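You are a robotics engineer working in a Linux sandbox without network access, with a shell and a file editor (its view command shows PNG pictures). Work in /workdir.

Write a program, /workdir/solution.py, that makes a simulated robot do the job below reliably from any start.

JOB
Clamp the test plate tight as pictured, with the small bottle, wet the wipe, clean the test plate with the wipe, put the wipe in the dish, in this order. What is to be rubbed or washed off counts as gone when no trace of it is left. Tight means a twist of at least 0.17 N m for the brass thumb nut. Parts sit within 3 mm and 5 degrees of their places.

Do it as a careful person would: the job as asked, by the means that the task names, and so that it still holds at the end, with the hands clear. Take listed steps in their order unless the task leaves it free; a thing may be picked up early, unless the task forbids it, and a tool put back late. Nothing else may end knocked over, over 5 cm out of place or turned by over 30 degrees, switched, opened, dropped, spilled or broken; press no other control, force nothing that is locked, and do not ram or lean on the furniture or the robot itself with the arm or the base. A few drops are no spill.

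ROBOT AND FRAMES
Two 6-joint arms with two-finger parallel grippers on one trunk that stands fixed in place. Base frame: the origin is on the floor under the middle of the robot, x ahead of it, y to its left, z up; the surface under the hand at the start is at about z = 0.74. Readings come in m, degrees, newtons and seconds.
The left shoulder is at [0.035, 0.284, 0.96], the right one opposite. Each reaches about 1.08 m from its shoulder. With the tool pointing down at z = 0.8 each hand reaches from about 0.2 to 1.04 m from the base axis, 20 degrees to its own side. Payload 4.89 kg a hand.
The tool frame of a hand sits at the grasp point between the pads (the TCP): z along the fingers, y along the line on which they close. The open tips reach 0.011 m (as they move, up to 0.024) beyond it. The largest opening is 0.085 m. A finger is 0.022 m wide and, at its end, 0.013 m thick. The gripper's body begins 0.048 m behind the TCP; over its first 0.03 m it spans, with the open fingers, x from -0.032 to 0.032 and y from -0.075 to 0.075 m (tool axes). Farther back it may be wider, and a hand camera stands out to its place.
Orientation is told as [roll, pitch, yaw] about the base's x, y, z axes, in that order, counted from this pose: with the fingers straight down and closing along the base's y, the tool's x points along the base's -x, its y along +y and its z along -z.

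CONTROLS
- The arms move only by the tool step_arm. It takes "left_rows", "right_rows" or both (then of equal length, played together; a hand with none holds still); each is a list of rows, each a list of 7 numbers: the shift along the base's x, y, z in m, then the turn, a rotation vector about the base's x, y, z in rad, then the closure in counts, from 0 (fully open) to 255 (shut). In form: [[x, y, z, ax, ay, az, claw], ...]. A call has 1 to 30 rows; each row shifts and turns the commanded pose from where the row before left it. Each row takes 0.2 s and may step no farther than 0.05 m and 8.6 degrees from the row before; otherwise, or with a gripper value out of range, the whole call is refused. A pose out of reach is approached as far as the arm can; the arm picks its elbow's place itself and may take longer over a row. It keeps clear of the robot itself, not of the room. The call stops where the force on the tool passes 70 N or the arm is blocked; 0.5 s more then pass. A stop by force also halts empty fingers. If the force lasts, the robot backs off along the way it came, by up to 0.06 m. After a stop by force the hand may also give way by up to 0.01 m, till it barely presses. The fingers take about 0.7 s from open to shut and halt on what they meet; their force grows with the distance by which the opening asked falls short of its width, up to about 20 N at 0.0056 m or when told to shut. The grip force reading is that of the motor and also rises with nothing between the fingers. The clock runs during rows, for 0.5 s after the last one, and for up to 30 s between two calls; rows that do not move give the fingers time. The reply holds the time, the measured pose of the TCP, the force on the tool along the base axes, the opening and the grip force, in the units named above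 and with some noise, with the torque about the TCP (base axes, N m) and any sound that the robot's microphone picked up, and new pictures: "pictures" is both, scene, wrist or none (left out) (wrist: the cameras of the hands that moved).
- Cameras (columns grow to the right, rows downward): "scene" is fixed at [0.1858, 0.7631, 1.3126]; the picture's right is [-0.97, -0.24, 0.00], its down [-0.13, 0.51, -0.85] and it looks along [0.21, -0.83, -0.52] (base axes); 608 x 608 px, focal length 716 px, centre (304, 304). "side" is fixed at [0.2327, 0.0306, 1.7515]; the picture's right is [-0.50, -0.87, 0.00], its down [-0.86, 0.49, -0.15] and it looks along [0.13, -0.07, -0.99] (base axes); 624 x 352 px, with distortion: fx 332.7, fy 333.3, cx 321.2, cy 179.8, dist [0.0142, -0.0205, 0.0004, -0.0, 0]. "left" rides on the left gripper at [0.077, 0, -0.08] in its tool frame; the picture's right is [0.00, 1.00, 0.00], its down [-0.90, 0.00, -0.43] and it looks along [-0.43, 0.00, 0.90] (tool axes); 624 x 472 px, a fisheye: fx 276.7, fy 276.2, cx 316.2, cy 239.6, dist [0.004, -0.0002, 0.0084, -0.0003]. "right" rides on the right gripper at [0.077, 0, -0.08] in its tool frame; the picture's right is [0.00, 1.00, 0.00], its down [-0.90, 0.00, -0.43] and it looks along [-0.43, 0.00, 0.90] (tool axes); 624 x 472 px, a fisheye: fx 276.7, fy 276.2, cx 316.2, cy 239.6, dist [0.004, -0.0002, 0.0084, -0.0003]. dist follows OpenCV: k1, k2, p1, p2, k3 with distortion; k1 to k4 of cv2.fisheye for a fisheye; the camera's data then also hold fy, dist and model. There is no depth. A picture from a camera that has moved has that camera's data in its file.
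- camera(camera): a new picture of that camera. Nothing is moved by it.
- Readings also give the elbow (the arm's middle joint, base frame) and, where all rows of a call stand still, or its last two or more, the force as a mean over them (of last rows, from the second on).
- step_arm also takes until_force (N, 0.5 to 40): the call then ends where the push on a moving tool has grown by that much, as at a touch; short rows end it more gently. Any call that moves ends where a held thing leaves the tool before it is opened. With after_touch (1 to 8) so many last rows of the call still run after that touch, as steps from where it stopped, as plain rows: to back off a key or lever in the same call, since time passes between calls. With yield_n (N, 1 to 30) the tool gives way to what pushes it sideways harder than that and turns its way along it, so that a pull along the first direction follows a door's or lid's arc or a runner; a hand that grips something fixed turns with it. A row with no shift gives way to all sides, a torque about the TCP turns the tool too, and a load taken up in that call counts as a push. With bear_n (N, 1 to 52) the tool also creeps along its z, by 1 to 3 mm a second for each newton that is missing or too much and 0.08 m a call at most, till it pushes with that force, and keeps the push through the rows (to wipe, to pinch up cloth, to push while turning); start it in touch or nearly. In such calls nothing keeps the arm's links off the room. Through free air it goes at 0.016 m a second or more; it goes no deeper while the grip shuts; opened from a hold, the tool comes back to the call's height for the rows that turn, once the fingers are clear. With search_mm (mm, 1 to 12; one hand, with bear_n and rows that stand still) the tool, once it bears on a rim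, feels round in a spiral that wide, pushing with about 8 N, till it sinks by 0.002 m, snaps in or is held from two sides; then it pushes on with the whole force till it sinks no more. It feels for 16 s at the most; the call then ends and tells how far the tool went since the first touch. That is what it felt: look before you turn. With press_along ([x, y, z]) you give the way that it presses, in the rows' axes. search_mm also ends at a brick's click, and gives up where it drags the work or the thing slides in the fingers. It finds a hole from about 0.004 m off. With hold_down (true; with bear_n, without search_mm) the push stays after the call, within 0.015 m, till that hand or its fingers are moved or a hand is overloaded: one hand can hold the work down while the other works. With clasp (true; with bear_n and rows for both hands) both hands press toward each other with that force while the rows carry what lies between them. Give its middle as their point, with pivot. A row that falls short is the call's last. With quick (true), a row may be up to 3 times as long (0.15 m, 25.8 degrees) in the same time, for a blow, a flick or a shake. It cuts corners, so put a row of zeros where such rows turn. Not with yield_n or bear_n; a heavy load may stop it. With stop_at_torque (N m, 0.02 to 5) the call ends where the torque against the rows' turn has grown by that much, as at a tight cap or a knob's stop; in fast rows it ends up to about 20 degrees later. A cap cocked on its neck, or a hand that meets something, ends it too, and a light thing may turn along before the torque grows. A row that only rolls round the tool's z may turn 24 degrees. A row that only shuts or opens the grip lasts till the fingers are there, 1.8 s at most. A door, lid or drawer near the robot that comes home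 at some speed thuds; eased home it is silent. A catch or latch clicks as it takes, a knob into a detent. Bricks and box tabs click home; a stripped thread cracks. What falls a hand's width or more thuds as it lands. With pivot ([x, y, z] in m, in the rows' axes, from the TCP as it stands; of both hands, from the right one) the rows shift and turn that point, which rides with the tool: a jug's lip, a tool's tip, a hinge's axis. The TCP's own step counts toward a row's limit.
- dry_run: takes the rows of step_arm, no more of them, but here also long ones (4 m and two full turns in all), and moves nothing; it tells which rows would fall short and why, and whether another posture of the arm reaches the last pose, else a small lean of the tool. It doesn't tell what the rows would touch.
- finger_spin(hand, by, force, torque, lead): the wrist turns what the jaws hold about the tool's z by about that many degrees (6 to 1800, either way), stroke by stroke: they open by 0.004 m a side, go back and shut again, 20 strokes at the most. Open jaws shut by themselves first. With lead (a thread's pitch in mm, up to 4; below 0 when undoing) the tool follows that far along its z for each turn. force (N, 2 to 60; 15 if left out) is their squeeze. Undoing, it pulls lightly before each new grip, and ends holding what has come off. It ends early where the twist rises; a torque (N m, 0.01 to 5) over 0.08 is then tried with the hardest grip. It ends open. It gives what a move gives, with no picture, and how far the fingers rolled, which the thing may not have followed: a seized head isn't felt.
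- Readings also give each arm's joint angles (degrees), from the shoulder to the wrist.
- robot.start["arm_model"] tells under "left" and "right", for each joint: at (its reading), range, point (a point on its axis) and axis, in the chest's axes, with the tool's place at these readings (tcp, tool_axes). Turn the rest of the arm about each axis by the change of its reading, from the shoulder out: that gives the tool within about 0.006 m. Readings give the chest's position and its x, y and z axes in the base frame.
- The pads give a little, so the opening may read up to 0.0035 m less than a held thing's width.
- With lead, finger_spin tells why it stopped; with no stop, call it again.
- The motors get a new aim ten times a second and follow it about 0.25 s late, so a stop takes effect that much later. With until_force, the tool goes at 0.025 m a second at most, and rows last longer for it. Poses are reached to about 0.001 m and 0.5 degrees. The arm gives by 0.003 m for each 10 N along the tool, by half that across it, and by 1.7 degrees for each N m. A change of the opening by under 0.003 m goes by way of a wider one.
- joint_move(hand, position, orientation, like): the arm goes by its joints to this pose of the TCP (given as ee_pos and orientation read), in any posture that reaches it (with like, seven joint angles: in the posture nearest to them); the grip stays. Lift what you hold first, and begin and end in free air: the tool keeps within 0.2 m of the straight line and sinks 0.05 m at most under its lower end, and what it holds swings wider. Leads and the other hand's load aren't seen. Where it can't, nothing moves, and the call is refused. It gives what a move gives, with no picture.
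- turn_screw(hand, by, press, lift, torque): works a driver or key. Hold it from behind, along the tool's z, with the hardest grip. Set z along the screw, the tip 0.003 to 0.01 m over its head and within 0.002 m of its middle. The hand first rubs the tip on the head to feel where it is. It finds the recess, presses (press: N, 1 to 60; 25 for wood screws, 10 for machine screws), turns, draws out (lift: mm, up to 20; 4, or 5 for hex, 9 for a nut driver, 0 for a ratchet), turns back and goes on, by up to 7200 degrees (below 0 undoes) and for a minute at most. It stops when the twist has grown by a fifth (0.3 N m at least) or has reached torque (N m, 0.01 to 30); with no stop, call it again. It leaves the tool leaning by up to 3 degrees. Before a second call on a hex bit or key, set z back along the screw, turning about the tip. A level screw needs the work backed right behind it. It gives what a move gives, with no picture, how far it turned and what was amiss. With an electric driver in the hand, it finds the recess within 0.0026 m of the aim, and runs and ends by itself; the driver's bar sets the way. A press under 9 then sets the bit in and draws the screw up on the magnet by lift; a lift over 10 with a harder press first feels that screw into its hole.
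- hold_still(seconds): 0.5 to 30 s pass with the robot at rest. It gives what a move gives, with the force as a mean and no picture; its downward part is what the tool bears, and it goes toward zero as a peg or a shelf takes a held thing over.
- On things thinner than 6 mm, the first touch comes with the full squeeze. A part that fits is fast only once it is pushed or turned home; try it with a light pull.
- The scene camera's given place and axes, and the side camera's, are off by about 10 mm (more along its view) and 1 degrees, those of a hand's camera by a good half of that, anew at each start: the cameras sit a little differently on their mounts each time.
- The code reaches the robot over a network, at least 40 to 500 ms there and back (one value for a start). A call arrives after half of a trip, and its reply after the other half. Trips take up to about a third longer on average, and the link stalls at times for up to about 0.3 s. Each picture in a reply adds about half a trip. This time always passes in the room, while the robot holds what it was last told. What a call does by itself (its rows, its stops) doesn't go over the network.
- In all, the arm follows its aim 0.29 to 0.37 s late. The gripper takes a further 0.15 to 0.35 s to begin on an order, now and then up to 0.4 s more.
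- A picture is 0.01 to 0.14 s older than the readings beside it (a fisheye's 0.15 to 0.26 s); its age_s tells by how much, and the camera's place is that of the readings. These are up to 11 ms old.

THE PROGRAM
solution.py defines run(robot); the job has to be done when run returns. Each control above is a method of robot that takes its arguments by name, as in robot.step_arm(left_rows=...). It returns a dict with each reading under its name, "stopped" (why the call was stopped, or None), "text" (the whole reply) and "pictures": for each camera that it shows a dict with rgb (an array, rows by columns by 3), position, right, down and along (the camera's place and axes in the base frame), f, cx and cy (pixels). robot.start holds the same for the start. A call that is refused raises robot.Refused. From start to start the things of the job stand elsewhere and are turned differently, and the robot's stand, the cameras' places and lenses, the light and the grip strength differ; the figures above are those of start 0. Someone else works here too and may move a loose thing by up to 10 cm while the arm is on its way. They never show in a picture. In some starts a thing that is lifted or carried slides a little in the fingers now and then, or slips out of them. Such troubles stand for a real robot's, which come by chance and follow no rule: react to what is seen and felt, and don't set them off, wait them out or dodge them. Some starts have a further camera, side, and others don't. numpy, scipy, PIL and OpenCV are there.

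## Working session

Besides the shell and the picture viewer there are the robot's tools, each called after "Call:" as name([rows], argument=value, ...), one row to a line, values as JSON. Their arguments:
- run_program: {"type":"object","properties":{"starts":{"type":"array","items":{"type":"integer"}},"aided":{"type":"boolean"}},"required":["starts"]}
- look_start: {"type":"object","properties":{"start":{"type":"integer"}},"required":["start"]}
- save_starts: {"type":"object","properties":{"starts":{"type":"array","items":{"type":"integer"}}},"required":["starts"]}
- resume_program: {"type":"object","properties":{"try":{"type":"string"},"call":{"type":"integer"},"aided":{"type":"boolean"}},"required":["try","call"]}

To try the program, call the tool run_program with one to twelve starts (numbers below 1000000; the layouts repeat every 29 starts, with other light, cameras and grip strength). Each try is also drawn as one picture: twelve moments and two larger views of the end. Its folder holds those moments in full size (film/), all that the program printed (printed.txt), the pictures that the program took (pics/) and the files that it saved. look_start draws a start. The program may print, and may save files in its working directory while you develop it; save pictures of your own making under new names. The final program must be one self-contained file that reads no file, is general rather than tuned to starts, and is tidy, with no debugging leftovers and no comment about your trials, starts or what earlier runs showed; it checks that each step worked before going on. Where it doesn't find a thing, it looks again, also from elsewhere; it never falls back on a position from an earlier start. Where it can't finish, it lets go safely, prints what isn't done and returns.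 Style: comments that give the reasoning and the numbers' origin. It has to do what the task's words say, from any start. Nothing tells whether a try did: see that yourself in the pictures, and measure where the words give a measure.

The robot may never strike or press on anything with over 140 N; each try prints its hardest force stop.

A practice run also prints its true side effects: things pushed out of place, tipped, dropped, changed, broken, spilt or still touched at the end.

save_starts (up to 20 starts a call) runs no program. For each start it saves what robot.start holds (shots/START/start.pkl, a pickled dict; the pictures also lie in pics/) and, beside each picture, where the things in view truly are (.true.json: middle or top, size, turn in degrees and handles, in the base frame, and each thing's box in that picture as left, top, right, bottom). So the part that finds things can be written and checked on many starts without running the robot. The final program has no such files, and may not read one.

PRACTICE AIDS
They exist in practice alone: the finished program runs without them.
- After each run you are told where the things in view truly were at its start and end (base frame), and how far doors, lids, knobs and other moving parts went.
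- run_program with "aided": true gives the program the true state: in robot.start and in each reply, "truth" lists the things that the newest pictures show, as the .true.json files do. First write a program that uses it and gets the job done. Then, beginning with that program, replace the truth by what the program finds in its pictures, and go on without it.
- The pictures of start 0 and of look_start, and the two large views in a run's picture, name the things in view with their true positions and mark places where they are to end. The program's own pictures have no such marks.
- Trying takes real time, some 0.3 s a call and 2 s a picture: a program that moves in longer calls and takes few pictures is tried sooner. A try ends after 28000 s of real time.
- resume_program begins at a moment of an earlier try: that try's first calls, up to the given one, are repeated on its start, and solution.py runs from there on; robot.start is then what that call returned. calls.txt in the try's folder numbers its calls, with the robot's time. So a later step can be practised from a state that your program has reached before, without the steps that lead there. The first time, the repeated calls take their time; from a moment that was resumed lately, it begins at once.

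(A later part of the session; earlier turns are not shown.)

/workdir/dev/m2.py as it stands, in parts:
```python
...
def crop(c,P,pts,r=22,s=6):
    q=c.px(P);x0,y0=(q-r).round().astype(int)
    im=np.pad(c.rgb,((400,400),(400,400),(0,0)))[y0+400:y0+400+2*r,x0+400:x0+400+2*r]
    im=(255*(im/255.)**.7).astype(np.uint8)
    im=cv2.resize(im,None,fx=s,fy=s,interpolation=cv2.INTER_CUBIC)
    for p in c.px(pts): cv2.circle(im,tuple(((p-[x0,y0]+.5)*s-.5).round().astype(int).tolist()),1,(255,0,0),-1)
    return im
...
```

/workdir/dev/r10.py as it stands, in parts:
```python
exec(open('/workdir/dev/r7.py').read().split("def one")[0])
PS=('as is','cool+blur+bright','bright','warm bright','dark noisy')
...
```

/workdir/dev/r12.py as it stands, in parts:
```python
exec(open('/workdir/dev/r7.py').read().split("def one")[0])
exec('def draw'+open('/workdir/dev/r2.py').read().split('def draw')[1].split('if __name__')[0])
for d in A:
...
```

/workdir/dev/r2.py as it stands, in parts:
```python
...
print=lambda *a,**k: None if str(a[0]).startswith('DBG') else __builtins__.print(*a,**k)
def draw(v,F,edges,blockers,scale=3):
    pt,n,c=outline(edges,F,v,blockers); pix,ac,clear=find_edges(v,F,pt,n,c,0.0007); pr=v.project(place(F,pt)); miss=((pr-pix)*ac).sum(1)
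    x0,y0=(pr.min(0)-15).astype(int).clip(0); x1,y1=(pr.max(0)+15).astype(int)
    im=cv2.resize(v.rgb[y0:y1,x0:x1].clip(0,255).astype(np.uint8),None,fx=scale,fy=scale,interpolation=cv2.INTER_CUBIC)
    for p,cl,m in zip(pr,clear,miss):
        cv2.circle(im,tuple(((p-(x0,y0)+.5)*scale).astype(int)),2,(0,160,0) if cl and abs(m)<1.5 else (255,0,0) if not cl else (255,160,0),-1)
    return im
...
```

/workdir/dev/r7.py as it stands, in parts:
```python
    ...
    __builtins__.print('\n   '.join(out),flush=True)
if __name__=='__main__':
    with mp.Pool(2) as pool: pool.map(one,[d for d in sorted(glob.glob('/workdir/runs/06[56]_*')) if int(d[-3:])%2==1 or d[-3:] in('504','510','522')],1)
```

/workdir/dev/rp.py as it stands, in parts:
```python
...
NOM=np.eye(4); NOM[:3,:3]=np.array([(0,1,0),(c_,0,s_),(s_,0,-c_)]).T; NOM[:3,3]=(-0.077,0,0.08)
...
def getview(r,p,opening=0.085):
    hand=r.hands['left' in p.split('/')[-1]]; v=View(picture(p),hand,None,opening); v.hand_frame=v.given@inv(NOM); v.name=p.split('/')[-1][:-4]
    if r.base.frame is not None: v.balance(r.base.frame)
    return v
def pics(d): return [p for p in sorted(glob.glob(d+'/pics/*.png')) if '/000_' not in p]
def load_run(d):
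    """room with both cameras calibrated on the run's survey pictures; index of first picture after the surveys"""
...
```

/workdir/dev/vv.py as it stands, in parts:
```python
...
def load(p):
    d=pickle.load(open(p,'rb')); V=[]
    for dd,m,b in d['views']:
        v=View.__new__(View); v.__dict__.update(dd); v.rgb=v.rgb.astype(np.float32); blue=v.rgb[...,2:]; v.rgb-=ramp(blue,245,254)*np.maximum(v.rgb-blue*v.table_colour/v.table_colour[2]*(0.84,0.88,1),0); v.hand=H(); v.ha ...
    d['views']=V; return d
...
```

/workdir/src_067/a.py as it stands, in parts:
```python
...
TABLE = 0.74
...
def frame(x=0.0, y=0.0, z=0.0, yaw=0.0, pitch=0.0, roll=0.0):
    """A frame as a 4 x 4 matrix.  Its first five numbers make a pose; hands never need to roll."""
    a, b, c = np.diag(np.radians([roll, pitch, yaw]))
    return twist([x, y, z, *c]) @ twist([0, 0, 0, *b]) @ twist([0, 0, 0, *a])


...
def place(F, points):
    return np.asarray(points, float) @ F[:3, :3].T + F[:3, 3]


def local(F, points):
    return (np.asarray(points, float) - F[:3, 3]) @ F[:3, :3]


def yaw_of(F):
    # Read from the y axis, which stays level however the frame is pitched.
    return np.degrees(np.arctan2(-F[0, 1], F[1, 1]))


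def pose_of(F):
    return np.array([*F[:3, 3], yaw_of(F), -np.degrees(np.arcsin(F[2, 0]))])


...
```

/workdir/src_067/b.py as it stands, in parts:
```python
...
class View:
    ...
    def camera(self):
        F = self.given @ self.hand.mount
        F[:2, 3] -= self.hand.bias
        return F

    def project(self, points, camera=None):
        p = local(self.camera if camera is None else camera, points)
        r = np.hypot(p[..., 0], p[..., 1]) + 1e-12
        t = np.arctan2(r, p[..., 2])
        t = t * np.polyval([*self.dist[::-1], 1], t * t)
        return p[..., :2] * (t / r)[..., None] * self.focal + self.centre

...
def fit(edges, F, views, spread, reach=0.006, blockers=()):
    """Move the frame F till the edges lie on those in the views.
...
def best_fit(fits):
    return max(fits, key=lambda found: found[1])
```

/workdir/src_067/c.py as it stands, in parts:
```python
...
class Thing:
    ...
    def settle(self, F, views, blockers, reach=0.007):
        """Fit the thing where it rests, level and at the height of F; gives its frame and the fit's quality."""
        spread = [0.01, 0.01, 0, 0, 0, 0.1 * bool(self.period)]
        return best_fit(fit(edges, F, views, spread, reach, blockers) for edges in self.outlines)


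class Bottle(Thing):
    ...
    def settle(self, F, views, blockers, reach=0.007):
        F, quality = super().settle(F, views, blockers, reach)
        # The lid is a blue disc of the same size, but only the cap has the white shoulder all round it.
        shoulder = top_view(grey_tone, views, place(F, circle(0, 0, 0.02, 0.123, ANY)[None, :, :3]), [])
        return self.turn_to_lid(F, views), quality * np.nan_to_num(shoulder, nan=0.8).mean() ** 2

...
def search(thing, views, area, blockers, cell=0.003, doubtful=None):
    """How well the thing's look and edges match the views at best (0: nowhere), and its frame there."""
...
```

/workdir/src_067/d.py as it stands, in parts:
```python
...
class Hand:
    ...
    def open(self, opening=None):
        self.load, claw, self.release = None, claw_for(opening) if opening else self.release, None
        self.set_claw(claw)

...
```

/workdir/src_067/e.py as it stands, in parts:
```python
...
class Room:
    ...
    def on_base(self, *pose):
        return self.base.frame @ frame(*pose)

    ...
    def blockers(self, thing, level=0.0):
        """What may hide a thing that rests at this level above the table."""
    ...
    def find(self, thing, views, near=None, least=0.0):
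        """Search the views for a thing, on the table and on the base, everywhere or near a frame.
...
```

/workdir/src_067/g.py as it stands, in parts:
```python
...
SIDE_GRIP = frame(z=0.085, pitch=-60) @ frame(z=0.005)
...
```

View /workdir/pics/m.png

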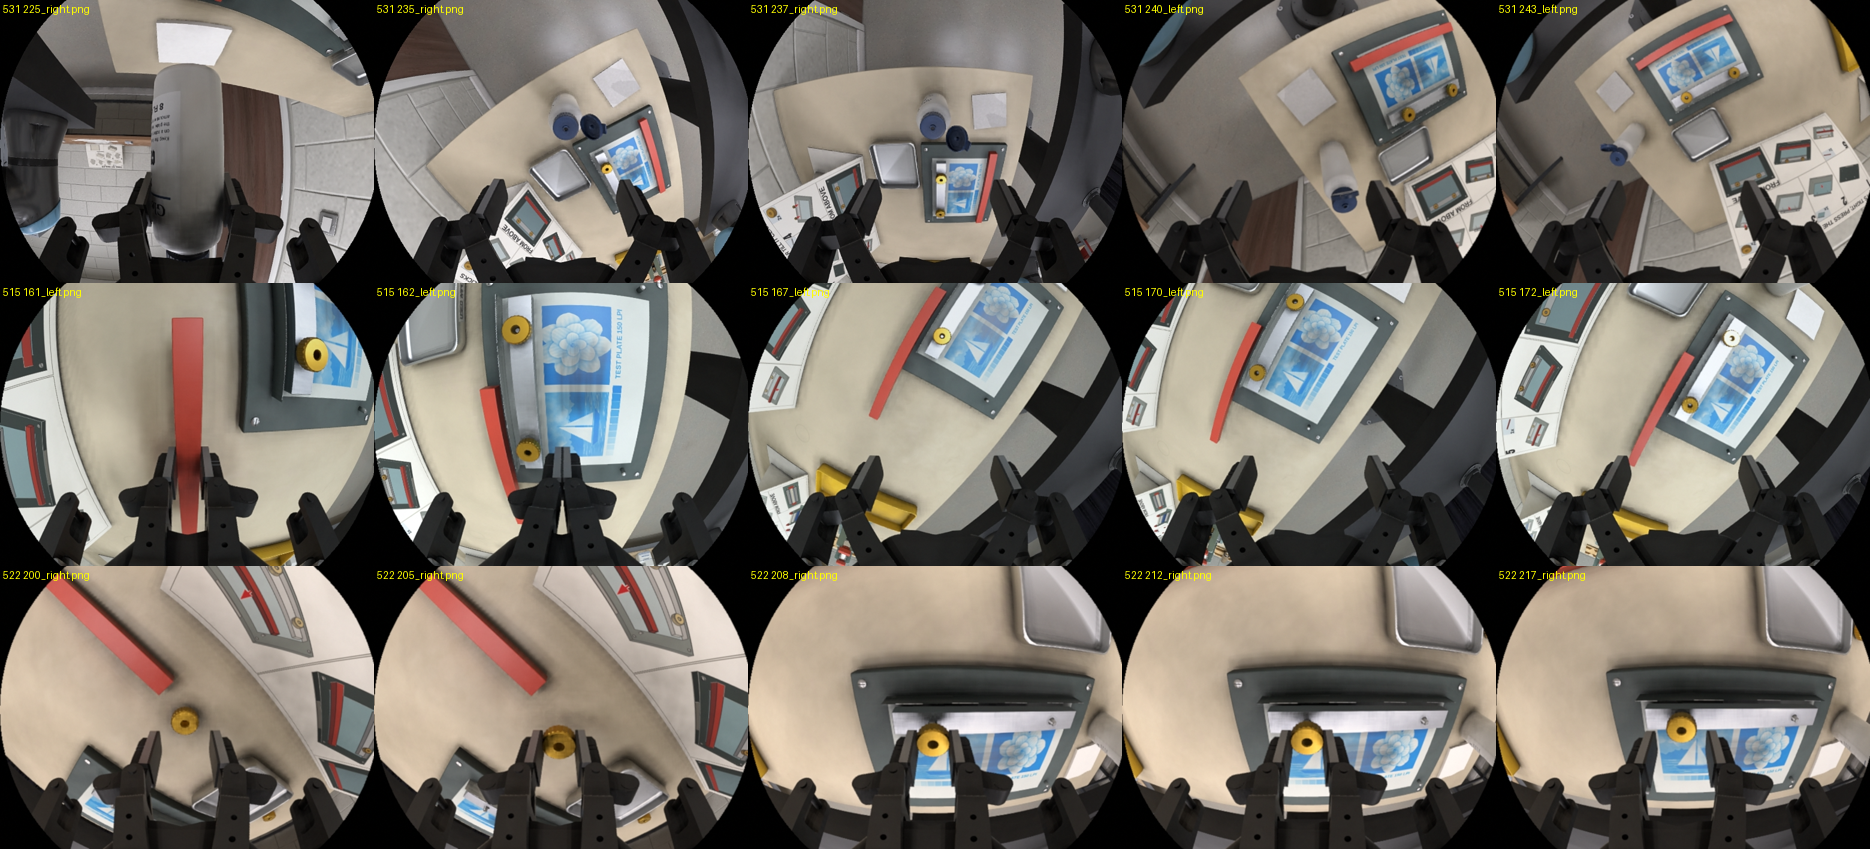

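```bash
cd /workdir && cat > dev/r14.py <<'E'
exec(open('/workdir/dev/r7.py').read().split("def one")[0])
exec('def draw'+open('/workdir/dev/r2.py').read().split('def draw')[1].split('if __name__')[0])
r,P,n=load_run('/workdir/runs/067_start531'); V=[getview(r,p) for p in P[:n]]
for t in (r.bottle,r.dish,r.wipe): r.find(t,V)
print(pose_of(r.bottle.frame).round(4))
out=[]
for name in ('235_right','237_right'):
    v=getview(r,[p for p in P if name in p][0]); r.hand=v.hand
    F0=r.bottle.frame.copy(); F0[:2,3]=(0.471,-0.271)
    for d in ((0,0),(0,-.003),(0.003,0),(-.003,0),(0,.003),(0,-0.006)):
        F=F0.copy(); F[:2,3]+=d
        qs=[fit(e,F,[v],[0.01,0.01,0,0,0,0],0.007,r.blockers(r.bottle))[1] for e in r.bottle.outlines]
        G,q=r.bottle.settle(F,[v],r.blockers(r.bottle)); print(name,d,np.round(qs,2),round(q,2),pose_of(G).round(4))
    G,q=r.bottle.settle(F0,[v],r.blockers(r.bottle))
    print(search(r.bottle,[v],(r.on_base(),(-.05,.2),(-.35,-.1)),r.blockers(r.bottle))[0])
    u,w=v.project(place(G,[0,0,.147])).astype(int)
    out.append(cv2.resize(v.rgb[w-60:w+60,u-80:u+80].astype(np.uint8),None,fx=5,fy=5,interpolation=cv2.INTER_CUBIC))
Image.fromarray(np.hstack(out)).save('/workdir/pics/m.png')
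E
python3 dev/r14.py
```

```text
[  0.4664  -0.2887   0.74   159.921   -0.    ]
235_right (0, 0) [0.83 0.95] 0.9 [  0.4712  -0.2698   0.74   163.921   -0.    ]
235_right (0, -0.003) [0.83 0.95] 0.9 [  0.4712  -0.2698   0.74   163.921   -0.    ]
235_right (0.003, 0) [0.83 0.95] 0.9 [  0.4712  -0.2698   0.74   163.921   -0.    ]
235_right (-0.003, 0) [0.83 0.95] 0.9 [  0.4712  -0.2698   0.74   163.921   -0.    ]
235_right (0, 0.003) [0.83 0.95] 0.9 [  0.4712  -0.2698   0.74   163.921   -0.    ]
235_right (0, -0.006) [0.83 0.95] 0.9 [  0.4712  -0.2698   0.74   163.921   -0.    ]
0.438808235922781
237_right (0, 0) [0.86 0.95] 0.94 [  0.4711  -0.2697   0.74   163.921   -0.    ]
237_right (0, -0.003) [0.86 0.95] 0.94 [  0.4711  -0.2697   0.74   163.921   -0.    ]
237_right (0.003, 0) [0.86 0.95] 0.94 [  0.4711  -0.2697   0.74   163.921   -0.    ]
237_right (-0.003, 0) [0.86 0.95] 0.94 [  0.4711  -0.2697   0.74   163.921   -0.    ]
237_right (0, 0.003) [0.86 0.95] 0.94 [  0.4711  -0.2697   0.74   163.921   -0.    ]
237_right (0, -0.006) [0.86 0.95] 0.94 [  0.4711  -0.2697   0.74   163.921   -0.    ]
0.5213274619862742
```

View /workdir/pics/m.png

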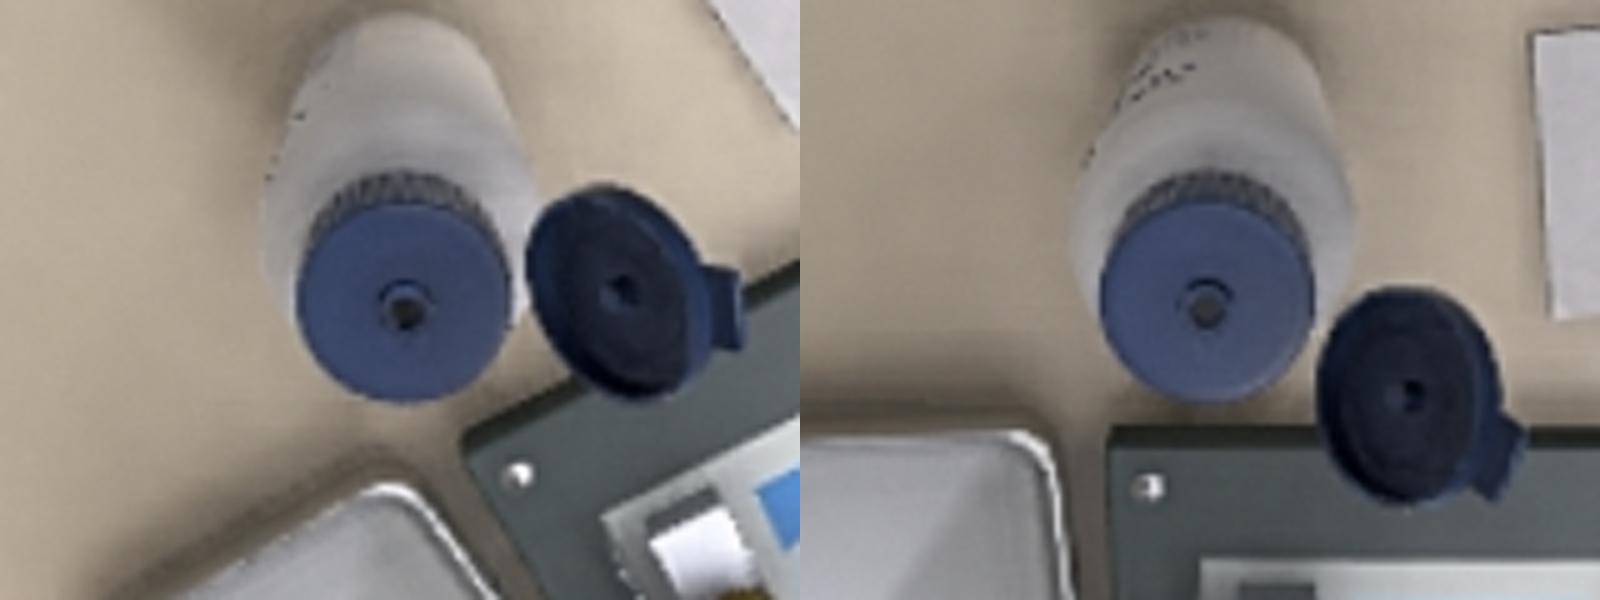

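```bash
cd /workdir && cat >> dev/r14.py <<'E'
for name in ('207_left','235_right','237_right'):
    v=getview(r,[p for p in P if name in p][0]); print(name,'aimed at',(v.hand_frame@frame(-0.03))[:2,3].round(4),pose_of(v.hand_frame).round(3))
for name in ('213_right','225_right'):
    v=getview(r,[p for p in P if name in p][0]); print(name,pose_of(v.hand_frame).round(3))
E
python3 dev/r14.py | tail -5; ls runs/067_start531/film
```

```text
207_left aimed at [ 0.465  -0.2888] [ 0.465 -0.259  0.998 89.677  0.203]
235_right aimed at [ 0.4651 -0.2879] [ 0.48  -0.262  1.    59.999  0.154]
237_right aimed at [ 0.4662 -0.2876] [ 0.466 -0.258  1.    90.171  0.185]
213_right [  0.446  -0.359   0.87   73.986 -59.893]
225_right [  0.338  -0.213   0.901 -75.028 -59.955]
00_0s.png
01_23s.png
02_47s.png
03_98s.png
04_125s.png
05_148s.png
06_188s.png
07_226s.png
08_412s.png
09_620s.png
10_743s.png
11_907s.png
```

View /workdir/runs/067_start531/film.png

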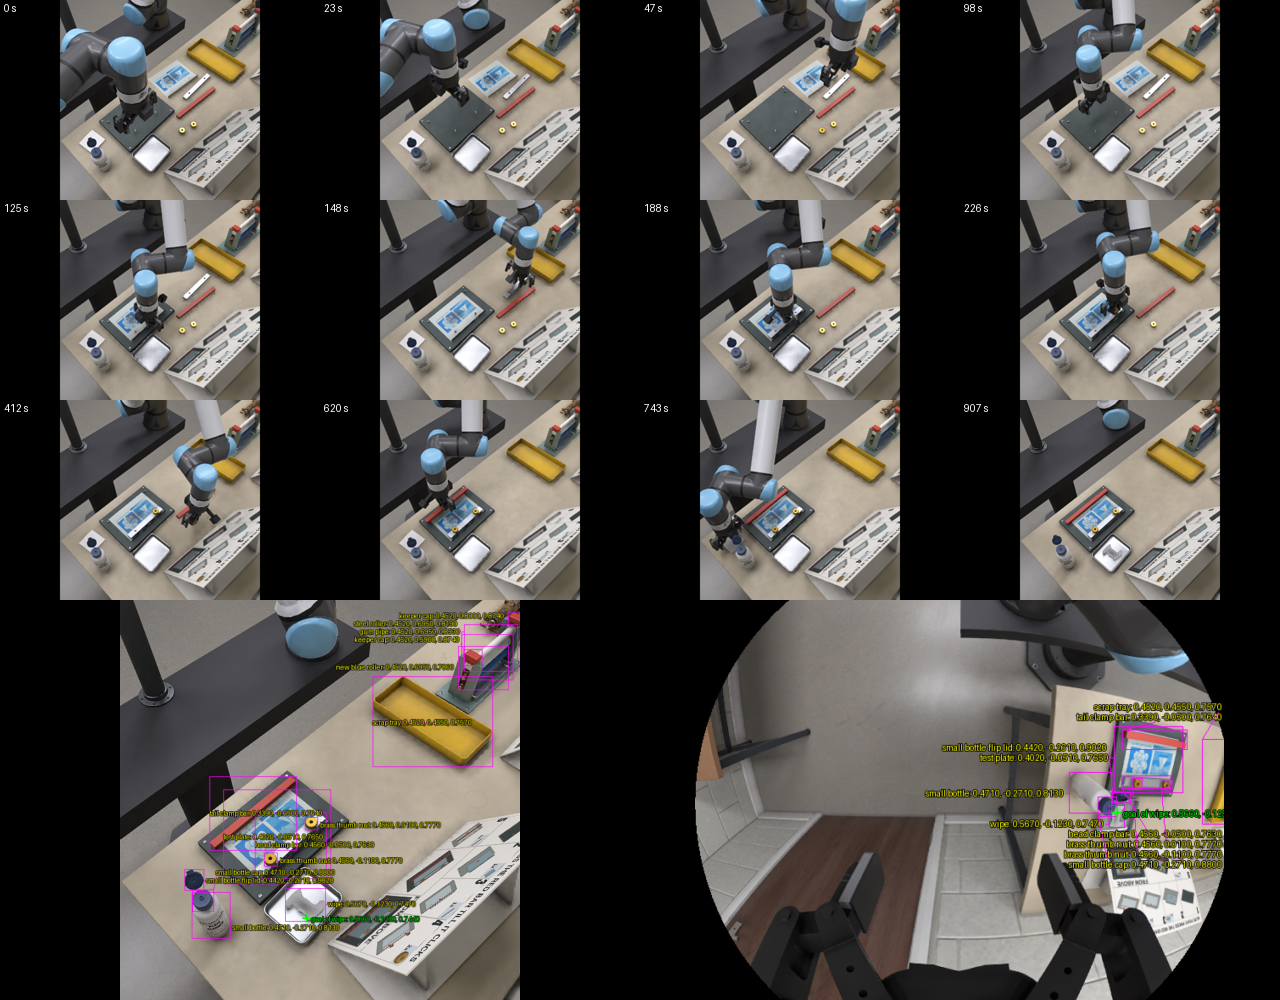

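```bash
cd /workdir && cat > dev/r15.py <<'E'
exec(open('/workdir/dev/rp.py').read())
from PIL import ImageDraw
def held(d):
    P=pics(d); prev=True; out=[]
    for p in P:
        j=json.load(open(p[:-4]+'.json')); G=np.eye(4); G[:3,:3]=np.array([j['right'],j['down'],j['along']]).T; G[:3,3]=j['position']; Hf=G@inv(NOM)
        level=abs(Hf[2,2]-SIDE_GRIP[2,2])>.02
        if not level and not prev: out.append(p)
        prev=level
    return out
if __name__=='__main__':
    out=[]
    for d in sorted(glob.glob('/workdir/runs/06[567]_*')):
        for p in held(d)[:1]:
            im=Image.open(p).convert('RGB').crop((212,40,420,472)).resize((156,324)); ImageDraw.Draw(im).text((3,3),d[-3:]+' '+p.split('/')[-1][:-4],fill=(255,255,0)); out.append(im)
    W=Image.new('RGB',(156*12,324*((len(out)+11)//12)))
    for i,im in enumerate(out): W.paste(im,(156*(i%12),324*(i//12)))
    W.save('/workdir/pics/m.png')
E
python3 dev/r15.py
```

```text
(no output)
```

View /workdir/pics/m.png

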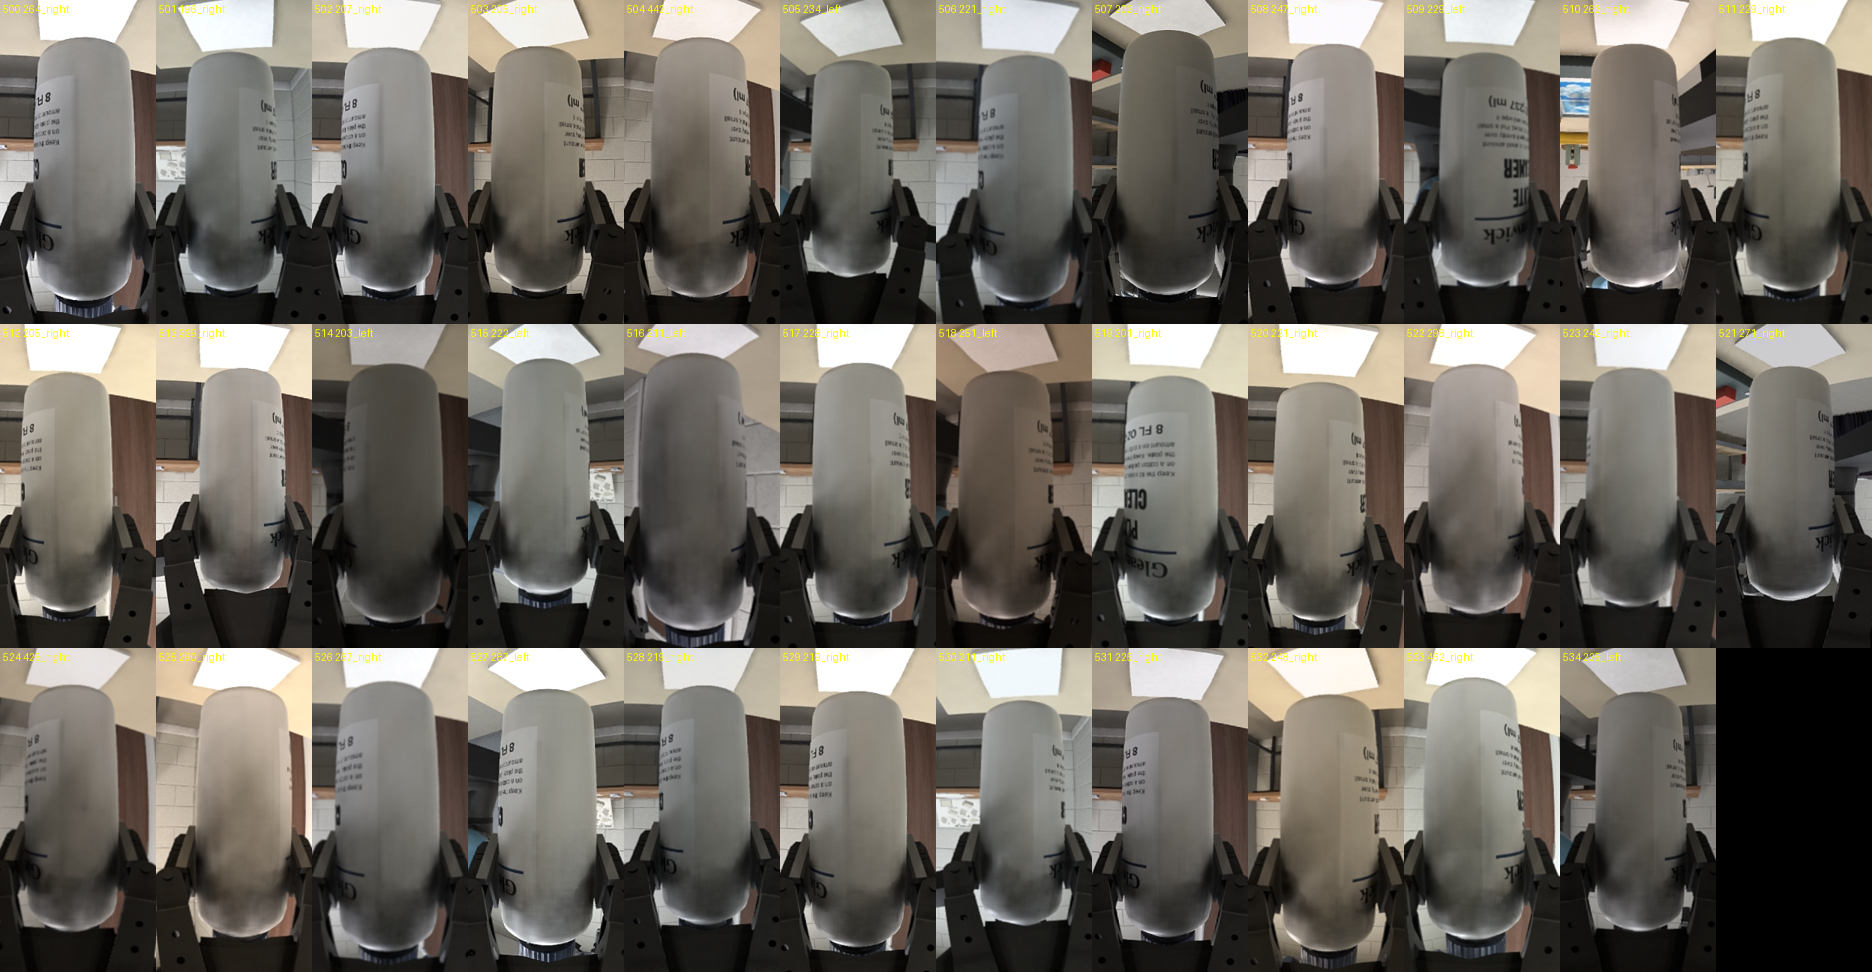

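```bash
cd /workdir && cat > dev/r16.py <<'E'
exec(open('/workdir/dev/r7.py').read().split("def one")[0])
def one(d):
    try: r,P,n=load_run(d)
    except Exception as e: return d+' '+str(e)
    V=[getview(r,p) for p in P[:n]]; r.find(r.bottle,V); out=d[-3:]; state=0
    for p in P[n:]:
        j=json.load(open(p[:-4]+'.json')); G=np.eye(4); G[:3,:3]=np.array([j['right'],j['down'],j['along']]).T; G[:3,3]=j['position']; Hf=G@inv(NOM)
        level=abs(Hf[2,2]-SIDE_GRIP[2,2])>.02
        if not level:
            state+=1
            if state==1: yaw=yaw_of(Hf)
        elif state:
            v=getview(r,p); r.hand=v.hand; aim=frame(*(v.hand_frame@frame(-0.03))[:2,3],TABLE,yaw)
            F,q=best_fit(r.bottle.settle(aim@frame(x),[v],[]) for x in (0,.008,.016,-.008,.024))
            out+=f"  {'pour' if state==2 else 'move'} {(local(aim,F[:3,3])[:2]*1e3).round(1)} q{q:.2f}"; state=0
    return out
with mp.Pool(2) as pool:
    for o in pool.imap(one,sorted(glob.glob('/workdir/runs/06[567]_*'))): print(o,flush=True)
E
timeout 560 python3 dev/r16.py; for f in runs/0[56]*/dbg.txt; do awk -v f=$f '/DBG plan bottle/{b=1} /DBG squeeze/{s=$0} b&&/DBG check bottle/{sub(/.*moved/,"");n=split(s,a," "); print f,$0,a[n-1],a[n];b=0}' $f; done | sed 's/runs.//;s/.dbg.txt//' | tr -d '[]' | awk '{d=sqrt($2*$2+$3*$3); print d,$0}' | sort -rn | head -12
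```

```text
500  move [-1.   1.9] q0.88  pour [4.5 1.1] q0.93
501  pour [1.7 0.3] q0.93
502  pour [-0.5 -0.9] q0.93  pour [-0.9  0.4] q0.93
503  pour [2.1 1.4] q0.95
504  pour [0.3 1.6] q0.87  move [1.5 0.9] q0.84  move [0.3 0. ] q0.87
505  move [-0.6  1.7] q0.90  pour [2.7 1.5] q0.93
506  pour [ 1.4 -3. ] q0.88
507  pour [0.5 0.2] q0.91
508  pour [ 1.1 -1.3] q0.86
509  move [ 1.5 -0.4] q0.87  pour [ 0.8 -1.1] q0.95
510  pour [-0.3  0.6] q0.83
511  pour [ 2.2 -1.8] q0.83
512  pour [ 0.9 -0.9] q0.95
513  pour [ 1.4 -1.2] q0.89
514  pour [0.5 0.3] q0.92
515  pour [ 1. -0.] q0.90
516  pour [ 0.7 -0. ] q0.83
517  move [1.1 0.2] q0.91  pour [1.6 1.9] q0.95
518  move [0.5 0.8] q0.95  pour [ 1.9 -1.2] q0.95
519  pour [3.7 0.3] q0.79
520  pour [ 1.4 -0.3] q0.91
521
522  pour [-1.2  0.3] q0.93  move [ 1.6 -0.3] q0.88  move [ 0.7 -0. ] q0.90
523  move [ 1.4 -3.1] q0.92  pour [4.6 2.3] q0.92
521  move [-0.  -0.9] q0.69  pour [-0.3  1.1] q0.67
524  move [ 0.9 -0.5] q0.94  pour [ 0.6 -1.3] q0.94
525  pour [-0.3  2.8] q0.94
526  move [ 0.6 -0.5] q0.94  pour [ 1.5 -1.5] q0.94
527  move [ 0.8 -2.9] q0.95  pour [2.2 1.7] q0.90
528  pour [-0.2  2.2] q0.91
529  pour [-1.4  0.9] q0.90
530  pour [-0.2 -0.6] q0.85
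531  pour [19.1 -0.9] q0.90
532  pour [ 0.1 -0.7] q0.95
533  pour [1.1 1. ] q0.87  move [ 0.7 -0.4] q0.81  move [2.  1.1] q0.85
534  move [ 0.1 -1.1] q0.91  pour [0.7 0.2] q0.92
4.31741 060_start93  -4.2  1.   0.  -4.00 17.7 30.5
4.01622 057_start77  -3.8  1.3  0.  0.00 14.6 25.4
3.46699 057_start59   2.9 -1.9  0.  0.00 21.5 37.2
3.2573 064_start1  -3.1 -1.   0.  -4.00 12.2 25.9
3.2573 057_start66  -3.1  1.   0.  0.00 19.7 33.0
3.15753 052_start7   3.1 -0.6  0.  0.00 15.2 26
3.11448 060_start91  -2.3 -2.1  0.  0.00 12.1 21.3
3.06757 060_start90  -2.9 -1.   0.  0.00 16.1 26.9
2.95466 053_start41  -2.7  1.2  0.  0.00 19.3 33.0
2.80179 050_start4  -2.3  1.6  0.  0.00 21.7 36.0
2.75136 060_start102   2.6 -0.9  0.  0.00 24.8 41.2
2.72029 060_start115  -0.8 -2.6  0.  0.00 25.2 43.6
```

```bash
cd /workdir && sed -n 160,205p runs/067_start531/calls.txt | tr '\n' ';'; echo; python3 - <<'E'
import json
for n in ('209_left','213_right','225_right','235_right','237_right'):
    j=json.load(open(f'/workdir/runs/067_start531/pics/{n}.json')); print(n,{k:v for k,v in j.items() if k not in('right','down','along','dist')})
E
ls dev
```

```text
160 625.1 s step_arm;161 626.6 s step_arm;162 626.7 s dry_run;163 628.1 s step_arm;164 633.2 s step_arm;165 635.7 s step_arm;166 636.5 s step_arm;167 637.4 s step_arm;168 637.8 s dry_run;169 639.1 s step_arm;170 642.0 s step_arm;171 642.6 s dry_run;172 645.2 s step_arm;173 645.8 s dry_run;174 647.6 s step_arm;175 648.2 s dry_run;176 650.1 s step_arm;177 664.9 s step_arm;178 665.0 s dry_run;179 669.1 s step_arm;180 671.0 s step_arm;181 672.4 s step_arm;182 673.6 s step_arm;183 675.1 s step_arm;184 676.3 s step_arm;185 677.8 s step_arm;186 679.0 s step_arm;187 680.3 s step_arm;188 681.7 s step_arm;189 683.0 s step_arm;190 689.9 s step_arm;191 692.9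 s step_arm;192 698.2 s step_arm;193 699.5 s step_arm;194 704.9 s step_arm;195 712.0 s step_arm;196 713.7 s step_arm;197 714.9 s step_arm;198 717.0 s step_arm;199 717.4 s dry_run;200 720.7 s step_arm;201 721.4 s dry_run;202 723.2 s step_arm;203 727.0 s step_arm;204 727.0 s dry_run;205 732.1 s step_arm;
209_left {'position': [0.3527, -0.3037, 1.0407], 'f': 276.7, 'cx': 316.2, 'cy': 239.6, 'fy': 276.2, 'model': 'fisheye', 'age_s': 0.242}
213_right {'position': [0.416, -0.4629, 0.8438], 'f': 276.7, 'cx': 316.2, 'cy': 239.6, 'fy': 276.2, 'model': 'fisheye', 'age_s': 0.231}
225_right {'position': [0.3096, -0.1085, 0.874], 'f': 276.7, 'cx': 316.2, 'cy': 239.6, 'fy': 276.2, 'model': 'fisheye', 'age_s': 0.236}
235_right {'position': [0.4415, -0.3283, 1.0799], 'f': 276.7, 'cx': 316.2, 'cy': 239.6, 'fy': 276.2, 'model': 'fisheye', 'age_s': 0.247}
237_right {'position': [0.4661, -0.3343, 1.0805], 'f': 276.7, 'cx': 316.2, 'cy': 239.6, 'fy': 276.2, 'model': 'fisheye', 'age_s': 0.256}
build.sh
cal1.py
cam.py
closeups.py
dbg.py
e1.py
e10.py
e11.py
e12.py
e13.py
e14.py
e15.py
e16.py
e17.py
e18.py
e19.py
e2.py
e3.py
e4.py
e5.py
e6.py
e7.py
e8.py
e9.py
ed.py
endpics.py
final.py
ft.py
gaps.py
kin.py
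kin.txt
kin_all.py
lay.py
lay3.py
lib0.py
m2.py
m3.py
mm.py
mont.py
mos.py
ov.py
p1.py
p_head.py
pick.py
pl.py
pm.py
pp.py
r1.py
r10.py
r11.py
r12.py
r13.py
r14.py
r15.py
r16.py
r2.py
r3.py
r4.py
r5.pkl
r5.py
r6.py
r7.py
r8.py
r9.py
rp.py
rv.py
sim.py
slides.py
slips.py
t1.py
t10.py
t11.py
t12.py
t13.py
t14.py
t15.py
t16.py
t17.py
t18.py
t19.py
t2.py
t20.py
t21.py
t22.py
t23.py
t24.py
t25.py
t26.py
t27.py
t28.py
t29.py
t3.py
t30.py
t4.py
t5.py
t6.py
t7.py
t8.py
t9.py
tl.py
tr.py
u1.py
u2.py
u3.py
u4.py
u5.py
vt.py
vv.py
wrap.py
x_dose1.py
x_dose2.py
x_dose_head.py
x_drop.py
x_probe.py
x_reach.py
x_right.py
x_slip.py
x_slip2.py
x_slip3.py
x_stair.py
x_tip.py
x_truth.py
x_wet.py
```

```bash
cd /workdir && cat > solution.py <<'E'
import numpy as np
def show(tag, r):
    print(tag, r["right_ee_pos"], r["right_orientation"], r["right_opening"], r["right_finger_force"], r["right_ft_force"], r["right_wrist_torque"], r["stopped"])
    for t in r.get("truth", []):
        if "bottle" in str(t.get("name", t)): print("   ", {k: v for k, v in t.items() if "box" not in k})
def run(robot):
    show("start", robot.start)
    show("pic", dict(robot.start, **robot.camera(camera="right")))
    robot.camera(camera="scene")
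E
```

```text
(no output)
```

Call:
resume_program(try="067_start531", call=195, aided=true)

```text
start 531: the program ran to its end; ended at 713 s after 2 calls; force stops 0; side effects: none; picture: runs/068_start531/film.png
truly, at the start (base frame, m): test plate middle [0.366, 0.224, 0.749], turned -95.0 degrees; head clamp bar middle [0.487, 0.262, 0.746], turned 91.0 degrees; tail clamp bar middle [0.544, 0.19, 0.747], turned -95.0 degrees; brass thumb nut middle [0.59, 0.033, 0.747], turned 20.0 degrees; brass thumb nut middle [0.607, 0.089, 0.747], turned 54.0 degrees; small bottle middle [0.466, -0.289, 0.813], turned 72.0 degrees; wipe middle [0.352, -0.26, 0.743]; waste top [0.566, -0.125, 0.744], turned -87.0 degrees; small bottle flip lid middle [0.437, -0.279, 0.902], turned to 130.0 degrees (shut 0.0, open 140.0); small bottle cap middle [0.466, -0.289, 0.88], turned 72.0 degrees; dish middle [0.566, -0.125, 0.751], turned -87.0 degrees; keeper cap middle [0.452, 0.59, 0.874], turned -90.0 degrees; leaflet middle [0.769, 0.052, 0.873], turned -96.0 degrees; scrap tray middle [0.452, 0.455, 0.757], turned -90.0 degrees; leaflet middle [0.741, 0.695, 0.873], turned -90.0 degrees; gum pipe middle [0.452, 0.695, 0.853], turned -90.0 degrees
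truly, at the end (base frame, m): test plate middle [0.403, -0.051, 0.765], turned -90.0 degrees; head clamp bar middle [0.456, -0.05, 0.763], turned 90.0 degrees; tail clamp bar middle [0.339, -0.05, 0.764], turned -90.0 degrees; brass thumb nut middle [0.456, 0.01, 0.777], turned 177.0 degrees; brass thumb nut middle [0.456, -0.11, 0.777], turned -172.0 degrees; small bottle middle [0.465, -0.287, 0.822], turned 74.0 degrees; wipe middle [0.352, -0.26, 0.742]; waste top [0.566, -0.125, 0.744], turned -87.0 degrees; small bottle cap middle [0.462, -0.295, 0.888], turned 74.0 degrees; small bottle flip lid middle [0.432, -0.29, 0.91], turned to 130.1 degrees (shut 0.0, open 140.0); dish middle [0.566, -0.125, 0.751], turned -87.0 degrees; keeper cap middle [0.452, 0.59, 0.874], turned -90.0 degrees; gum pipe middle [0.452, 0.695, 0.853], turned -90.0 degrees; steel roller middle [0.452, 0.695, 0.819], turned -90.0 degrees; keeper cap middle [0.452, 0.8, 0.874], turned -90.0 degrees; new blue roller middle [0.452, 0.695, 0.786], turned -90.0 degrees
truly, parts that move: small bottle flip lid turns from 0 (shut) to 140 (open) degrees: 130 at the start, 130 to 130.1 on the way, 130.1 at the end
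start [0.4634, -0.2918, 0.846] [0.0, -60.1, 73.9] 0.0486 16.8 [0.1, 0.2, -1.5] [-0.05, 0.02, -0.01] None
    {'name': 'small bottle', 'centre': [0.465, -0.287, 0.823], 'size': [0.05, 0.049, 0.146], 'yaw': 74.0, 'tilt': 8, 'foot_top_z': [0.747, 0.898]}
    {'name': 'small bottle cap', 'centre': [0.462, -0.295, 0.889], 'size': [0.032, 0.032, 0.019], 'yaw': 74.0, 'tilt': 8, 'foot_top_z': [0.877, 0.901]}
    {'name': 'small bottle flip lid', 'centre': [0.432, -0.29, 0.911], 'handles': [[0.42, -0.288, 0.923]], 'moves': 'turns', 'axis': [-0.28, -0.95, -0.14], 'pivot': [0.445, -0.292, 0.899], 'now': 130.1, 'shut_open': [0.0, 140.0]}
pic [0.4634, -0.2918, 0.846] [0.0, -60.1, 73.9] 0.0486 16.8 [0.1, 0.2, -1.5] [-0.05, 0.02, -0.01] None
    {'name': 'small bottle', 'centre': [0.465, -0.287, 0.823], 'size': [0.05, 0.049, 0.146], 'yaw': 74.0, 'tilt': 8, 'foot_top_z': [0.747, 0.898]}
    {'name': 'small bottle cap', 'centre': [0.462, -0.295, 0.889], 'size': [0.032, 0.032, 0.019], 'yaw': 74.0, 'tilt': 8, 'foot_top_z': [0.877, 0.901]}
    {'name': 'small bottle flip lid', 'centre': [0.432, -0.29, 0.91], 'handles': [[0.42, -0.288, 0.923]], 'moves': 'turns', 'axis': [-0.28, -0.95, -0.14], 'pivot': [0.445, -0.292, 0.899], 'now': 130.1, 'shut_open': [0.0, 140.0]}
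```

```bash
cd /workdir && cp sol_067.py solution.py; ls runs | tail -3; ls runs/068*/pics
```

```text
067_start533
067_start534
068_start531
232_right.json
232_right.png
233_scene.json
233_scene.png
```

```bash
cd /workdir && cat dev/slides.py; python3 dev/slides.py 2>&1 | tail -40; python3 - <<'E'
from PIL import Image
a=Image.open('/workdir/runs/067_start531/pics/225_right.png').convert('RGB'); b=Image.open('/workdir/runs/068_start531/pics/232_right.png').convert('RGB')
W=Image.new('RGB',(1248,472)); W.paste(a,(0,0)); W.paste(b,(624,0)); W.save('/workdir/pics/m.png')
E
```

```text
import glob,re,os,numpy as np,collections
np.set_printoptions(suppress=True,precision=1)
N=collections.Counter()
nominal={'silver bar':-29.5,'red bar':-28,'nut':-30,'plate':-27.5}
for d in sorted(glob.glob('runs/*_start*')):
    n=int(os.path.basename(d)[:3])
    if n in (58,59) or n<44 or not os.path.exists(d+'/dbg.txt'): continue
    prev=None
    for l in open(d+'/dbg.txt'):
        if 'DBG plan' in l: prev=None
        m=re.search(r'DBG hold (.*?) q=(\S+) reach \S+ \[(.*?)\] \[(.*?)\].*op (\S+)',l)
        if m:
            p=np.array(m.group(3).split()+m.group(4).split(),float); name=m.group(1)
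            if prev is None: N[name]+=1; first=True; dz=p[2]-nominal[name]; dd=np.array([0,0,dz if name!='plate' else 0,0,0])
            else: dd=p-prev; dd[3]=(dd[3]+180)%360-180; first=False
            if abs(dd[0])>1.8 or abs(dd[2])>2.8 or abs(dd[4])>2.5: print(os.path.basename(d),l.split()[0],name,'first' if first else '',dd,m.group(2),m.group(5))
            prev=p
print(N)
050_start0 [136 nut  [-1.9  0.   0.   0.   0. ] 0.90 0.0241
053_start40 [201 plate  [ 0.7 -0.2 -3.   0.1  2.5] 0.97 0.0005
053_start45 [46 plate  [ 0.   0.5 -3.4 -0.1  0.1] 0.96 0.0009
053_start57 [45 plate  [-0.6  0.2 -6.1  0.1  0. ] 0.96 0.0007
057_start76 [68 silver bar  [ 0.2  0.  -2.8 -0.  -0.3] 0.81 0.0223
060_start112 [115 silver bar  [ 2.5  0.2 -1.7 -0.  -0.3] 0.76 0.0222
060_start87 [113 plate  [-0.3 -0.2 -2.8  0.1  2.3] 0.96 0.0007
062_start35 [80 red bar first [ 0.  0. -4.  0.  0.] 0.91 0.0149
062_start35 [99 red bar first [ 0.  0. -7.  0.  0.] 0.79 0.0181
062_start35 [118 red bar first [ 0.   0.  -3.5  0.   0. ] 0.91 0.0148
062_start35 [137 red bar first [ 0.   0.  -6.7  0.   0. ] 0.91 0.018
062_start35 [156 red bar first [ 0.   0.  -4.2  0.   0. ] 0.91 0.0148
062_start35 [188 silver bar first [ 0.   0.  -8.2  0.   0. ] 0.81 0.0127
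062_start35 [207 silver bar first [ 0.   0.  -4.3  0.   0. ] 0.85 0.0223
062_start35 [226 silver bar first [ 0.   0.  -4.4  0.   0. ] 0.84 0.022
062_start35 [245 silver bar first [  0.    0.  -11.1   0.    0. ] 0.95 0.0129
062_start38 [45 plate  [-0.1  0.1 -7.5  0.   0. ] 0.98 0.0008
062_start38 [85 red bar first [ 0.   0.  -4.9  0.   0. ] 0.89 0.0147
062_start38 [104 red bar first [ 0.  0. -7.  0.  0.] 0.83 0.018
062_start38 [123 red bar first [ 0.   0.  -3.9  0.   0. ] 0.95 0.0148
062_start38 [142 red bar first [ 0.   0.  -7.2  0.   0. ] 0.95 0.018
062_start38 [161 red bar first [ 0.   0.  -4.8  0.   0. ] 0.90 0.0154
062_start38 [193 silver bar first [ 0.   0.  -6.5  0.   0. ] 0.84 0.0131
062_start38 [212 silver bar first [ 0.   0.  -4.4  0.   0. ] 0.83 0.0221
062_start38 [231 silver bar first [ 0.   0.  -4.7  0.   0. ] 0.86 0.0218
062_start38 [250 silver bar first [ 0.   0.  -6.7  0.   0. ] 0.80 0.0128
063_start0 [98 plate  [-0.6  0.  -3.1  0.  -0.2] 0.97 0.0008
063_start0 [126 silver bar first [ 0.   0.  -3.1  0.   0. ] 0.73 0.0219
063_start104 [66 plate  [ 0.1  0.1 -2.8  0.   0.1] 0.96 0.0005
063_start2 [82 silver bar first [ 0.   0.  -7.1  0.   0. ] 0.95 0.0131
063_start2 [188 nut first [0.  0.  3.2 0.  0. ] 0.92 0.0239
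063_start27 [273 red bar first [ 0.   0.  -3.8  0.   0. ] 0.91 0.0146
063_start36 [137 nut first [0.  0.  2.9 0.  0. ] 0.83 0.025
063_start8 [148 nut first [ 0.   0.  -3.5  0.   0. ] 0.56 0.025
063_start8 [171 nut  [-2.  -0.2  0.   0.   0. ] 0.82 0.0239
064_start104 [90 plate  [-0.6  0.2 -3.7  0.1 -3.6] 0.96 0.0007
Counter({'nut': 155, 'silver bar': 91, 'plate': 77, 'red bar': 73})
```

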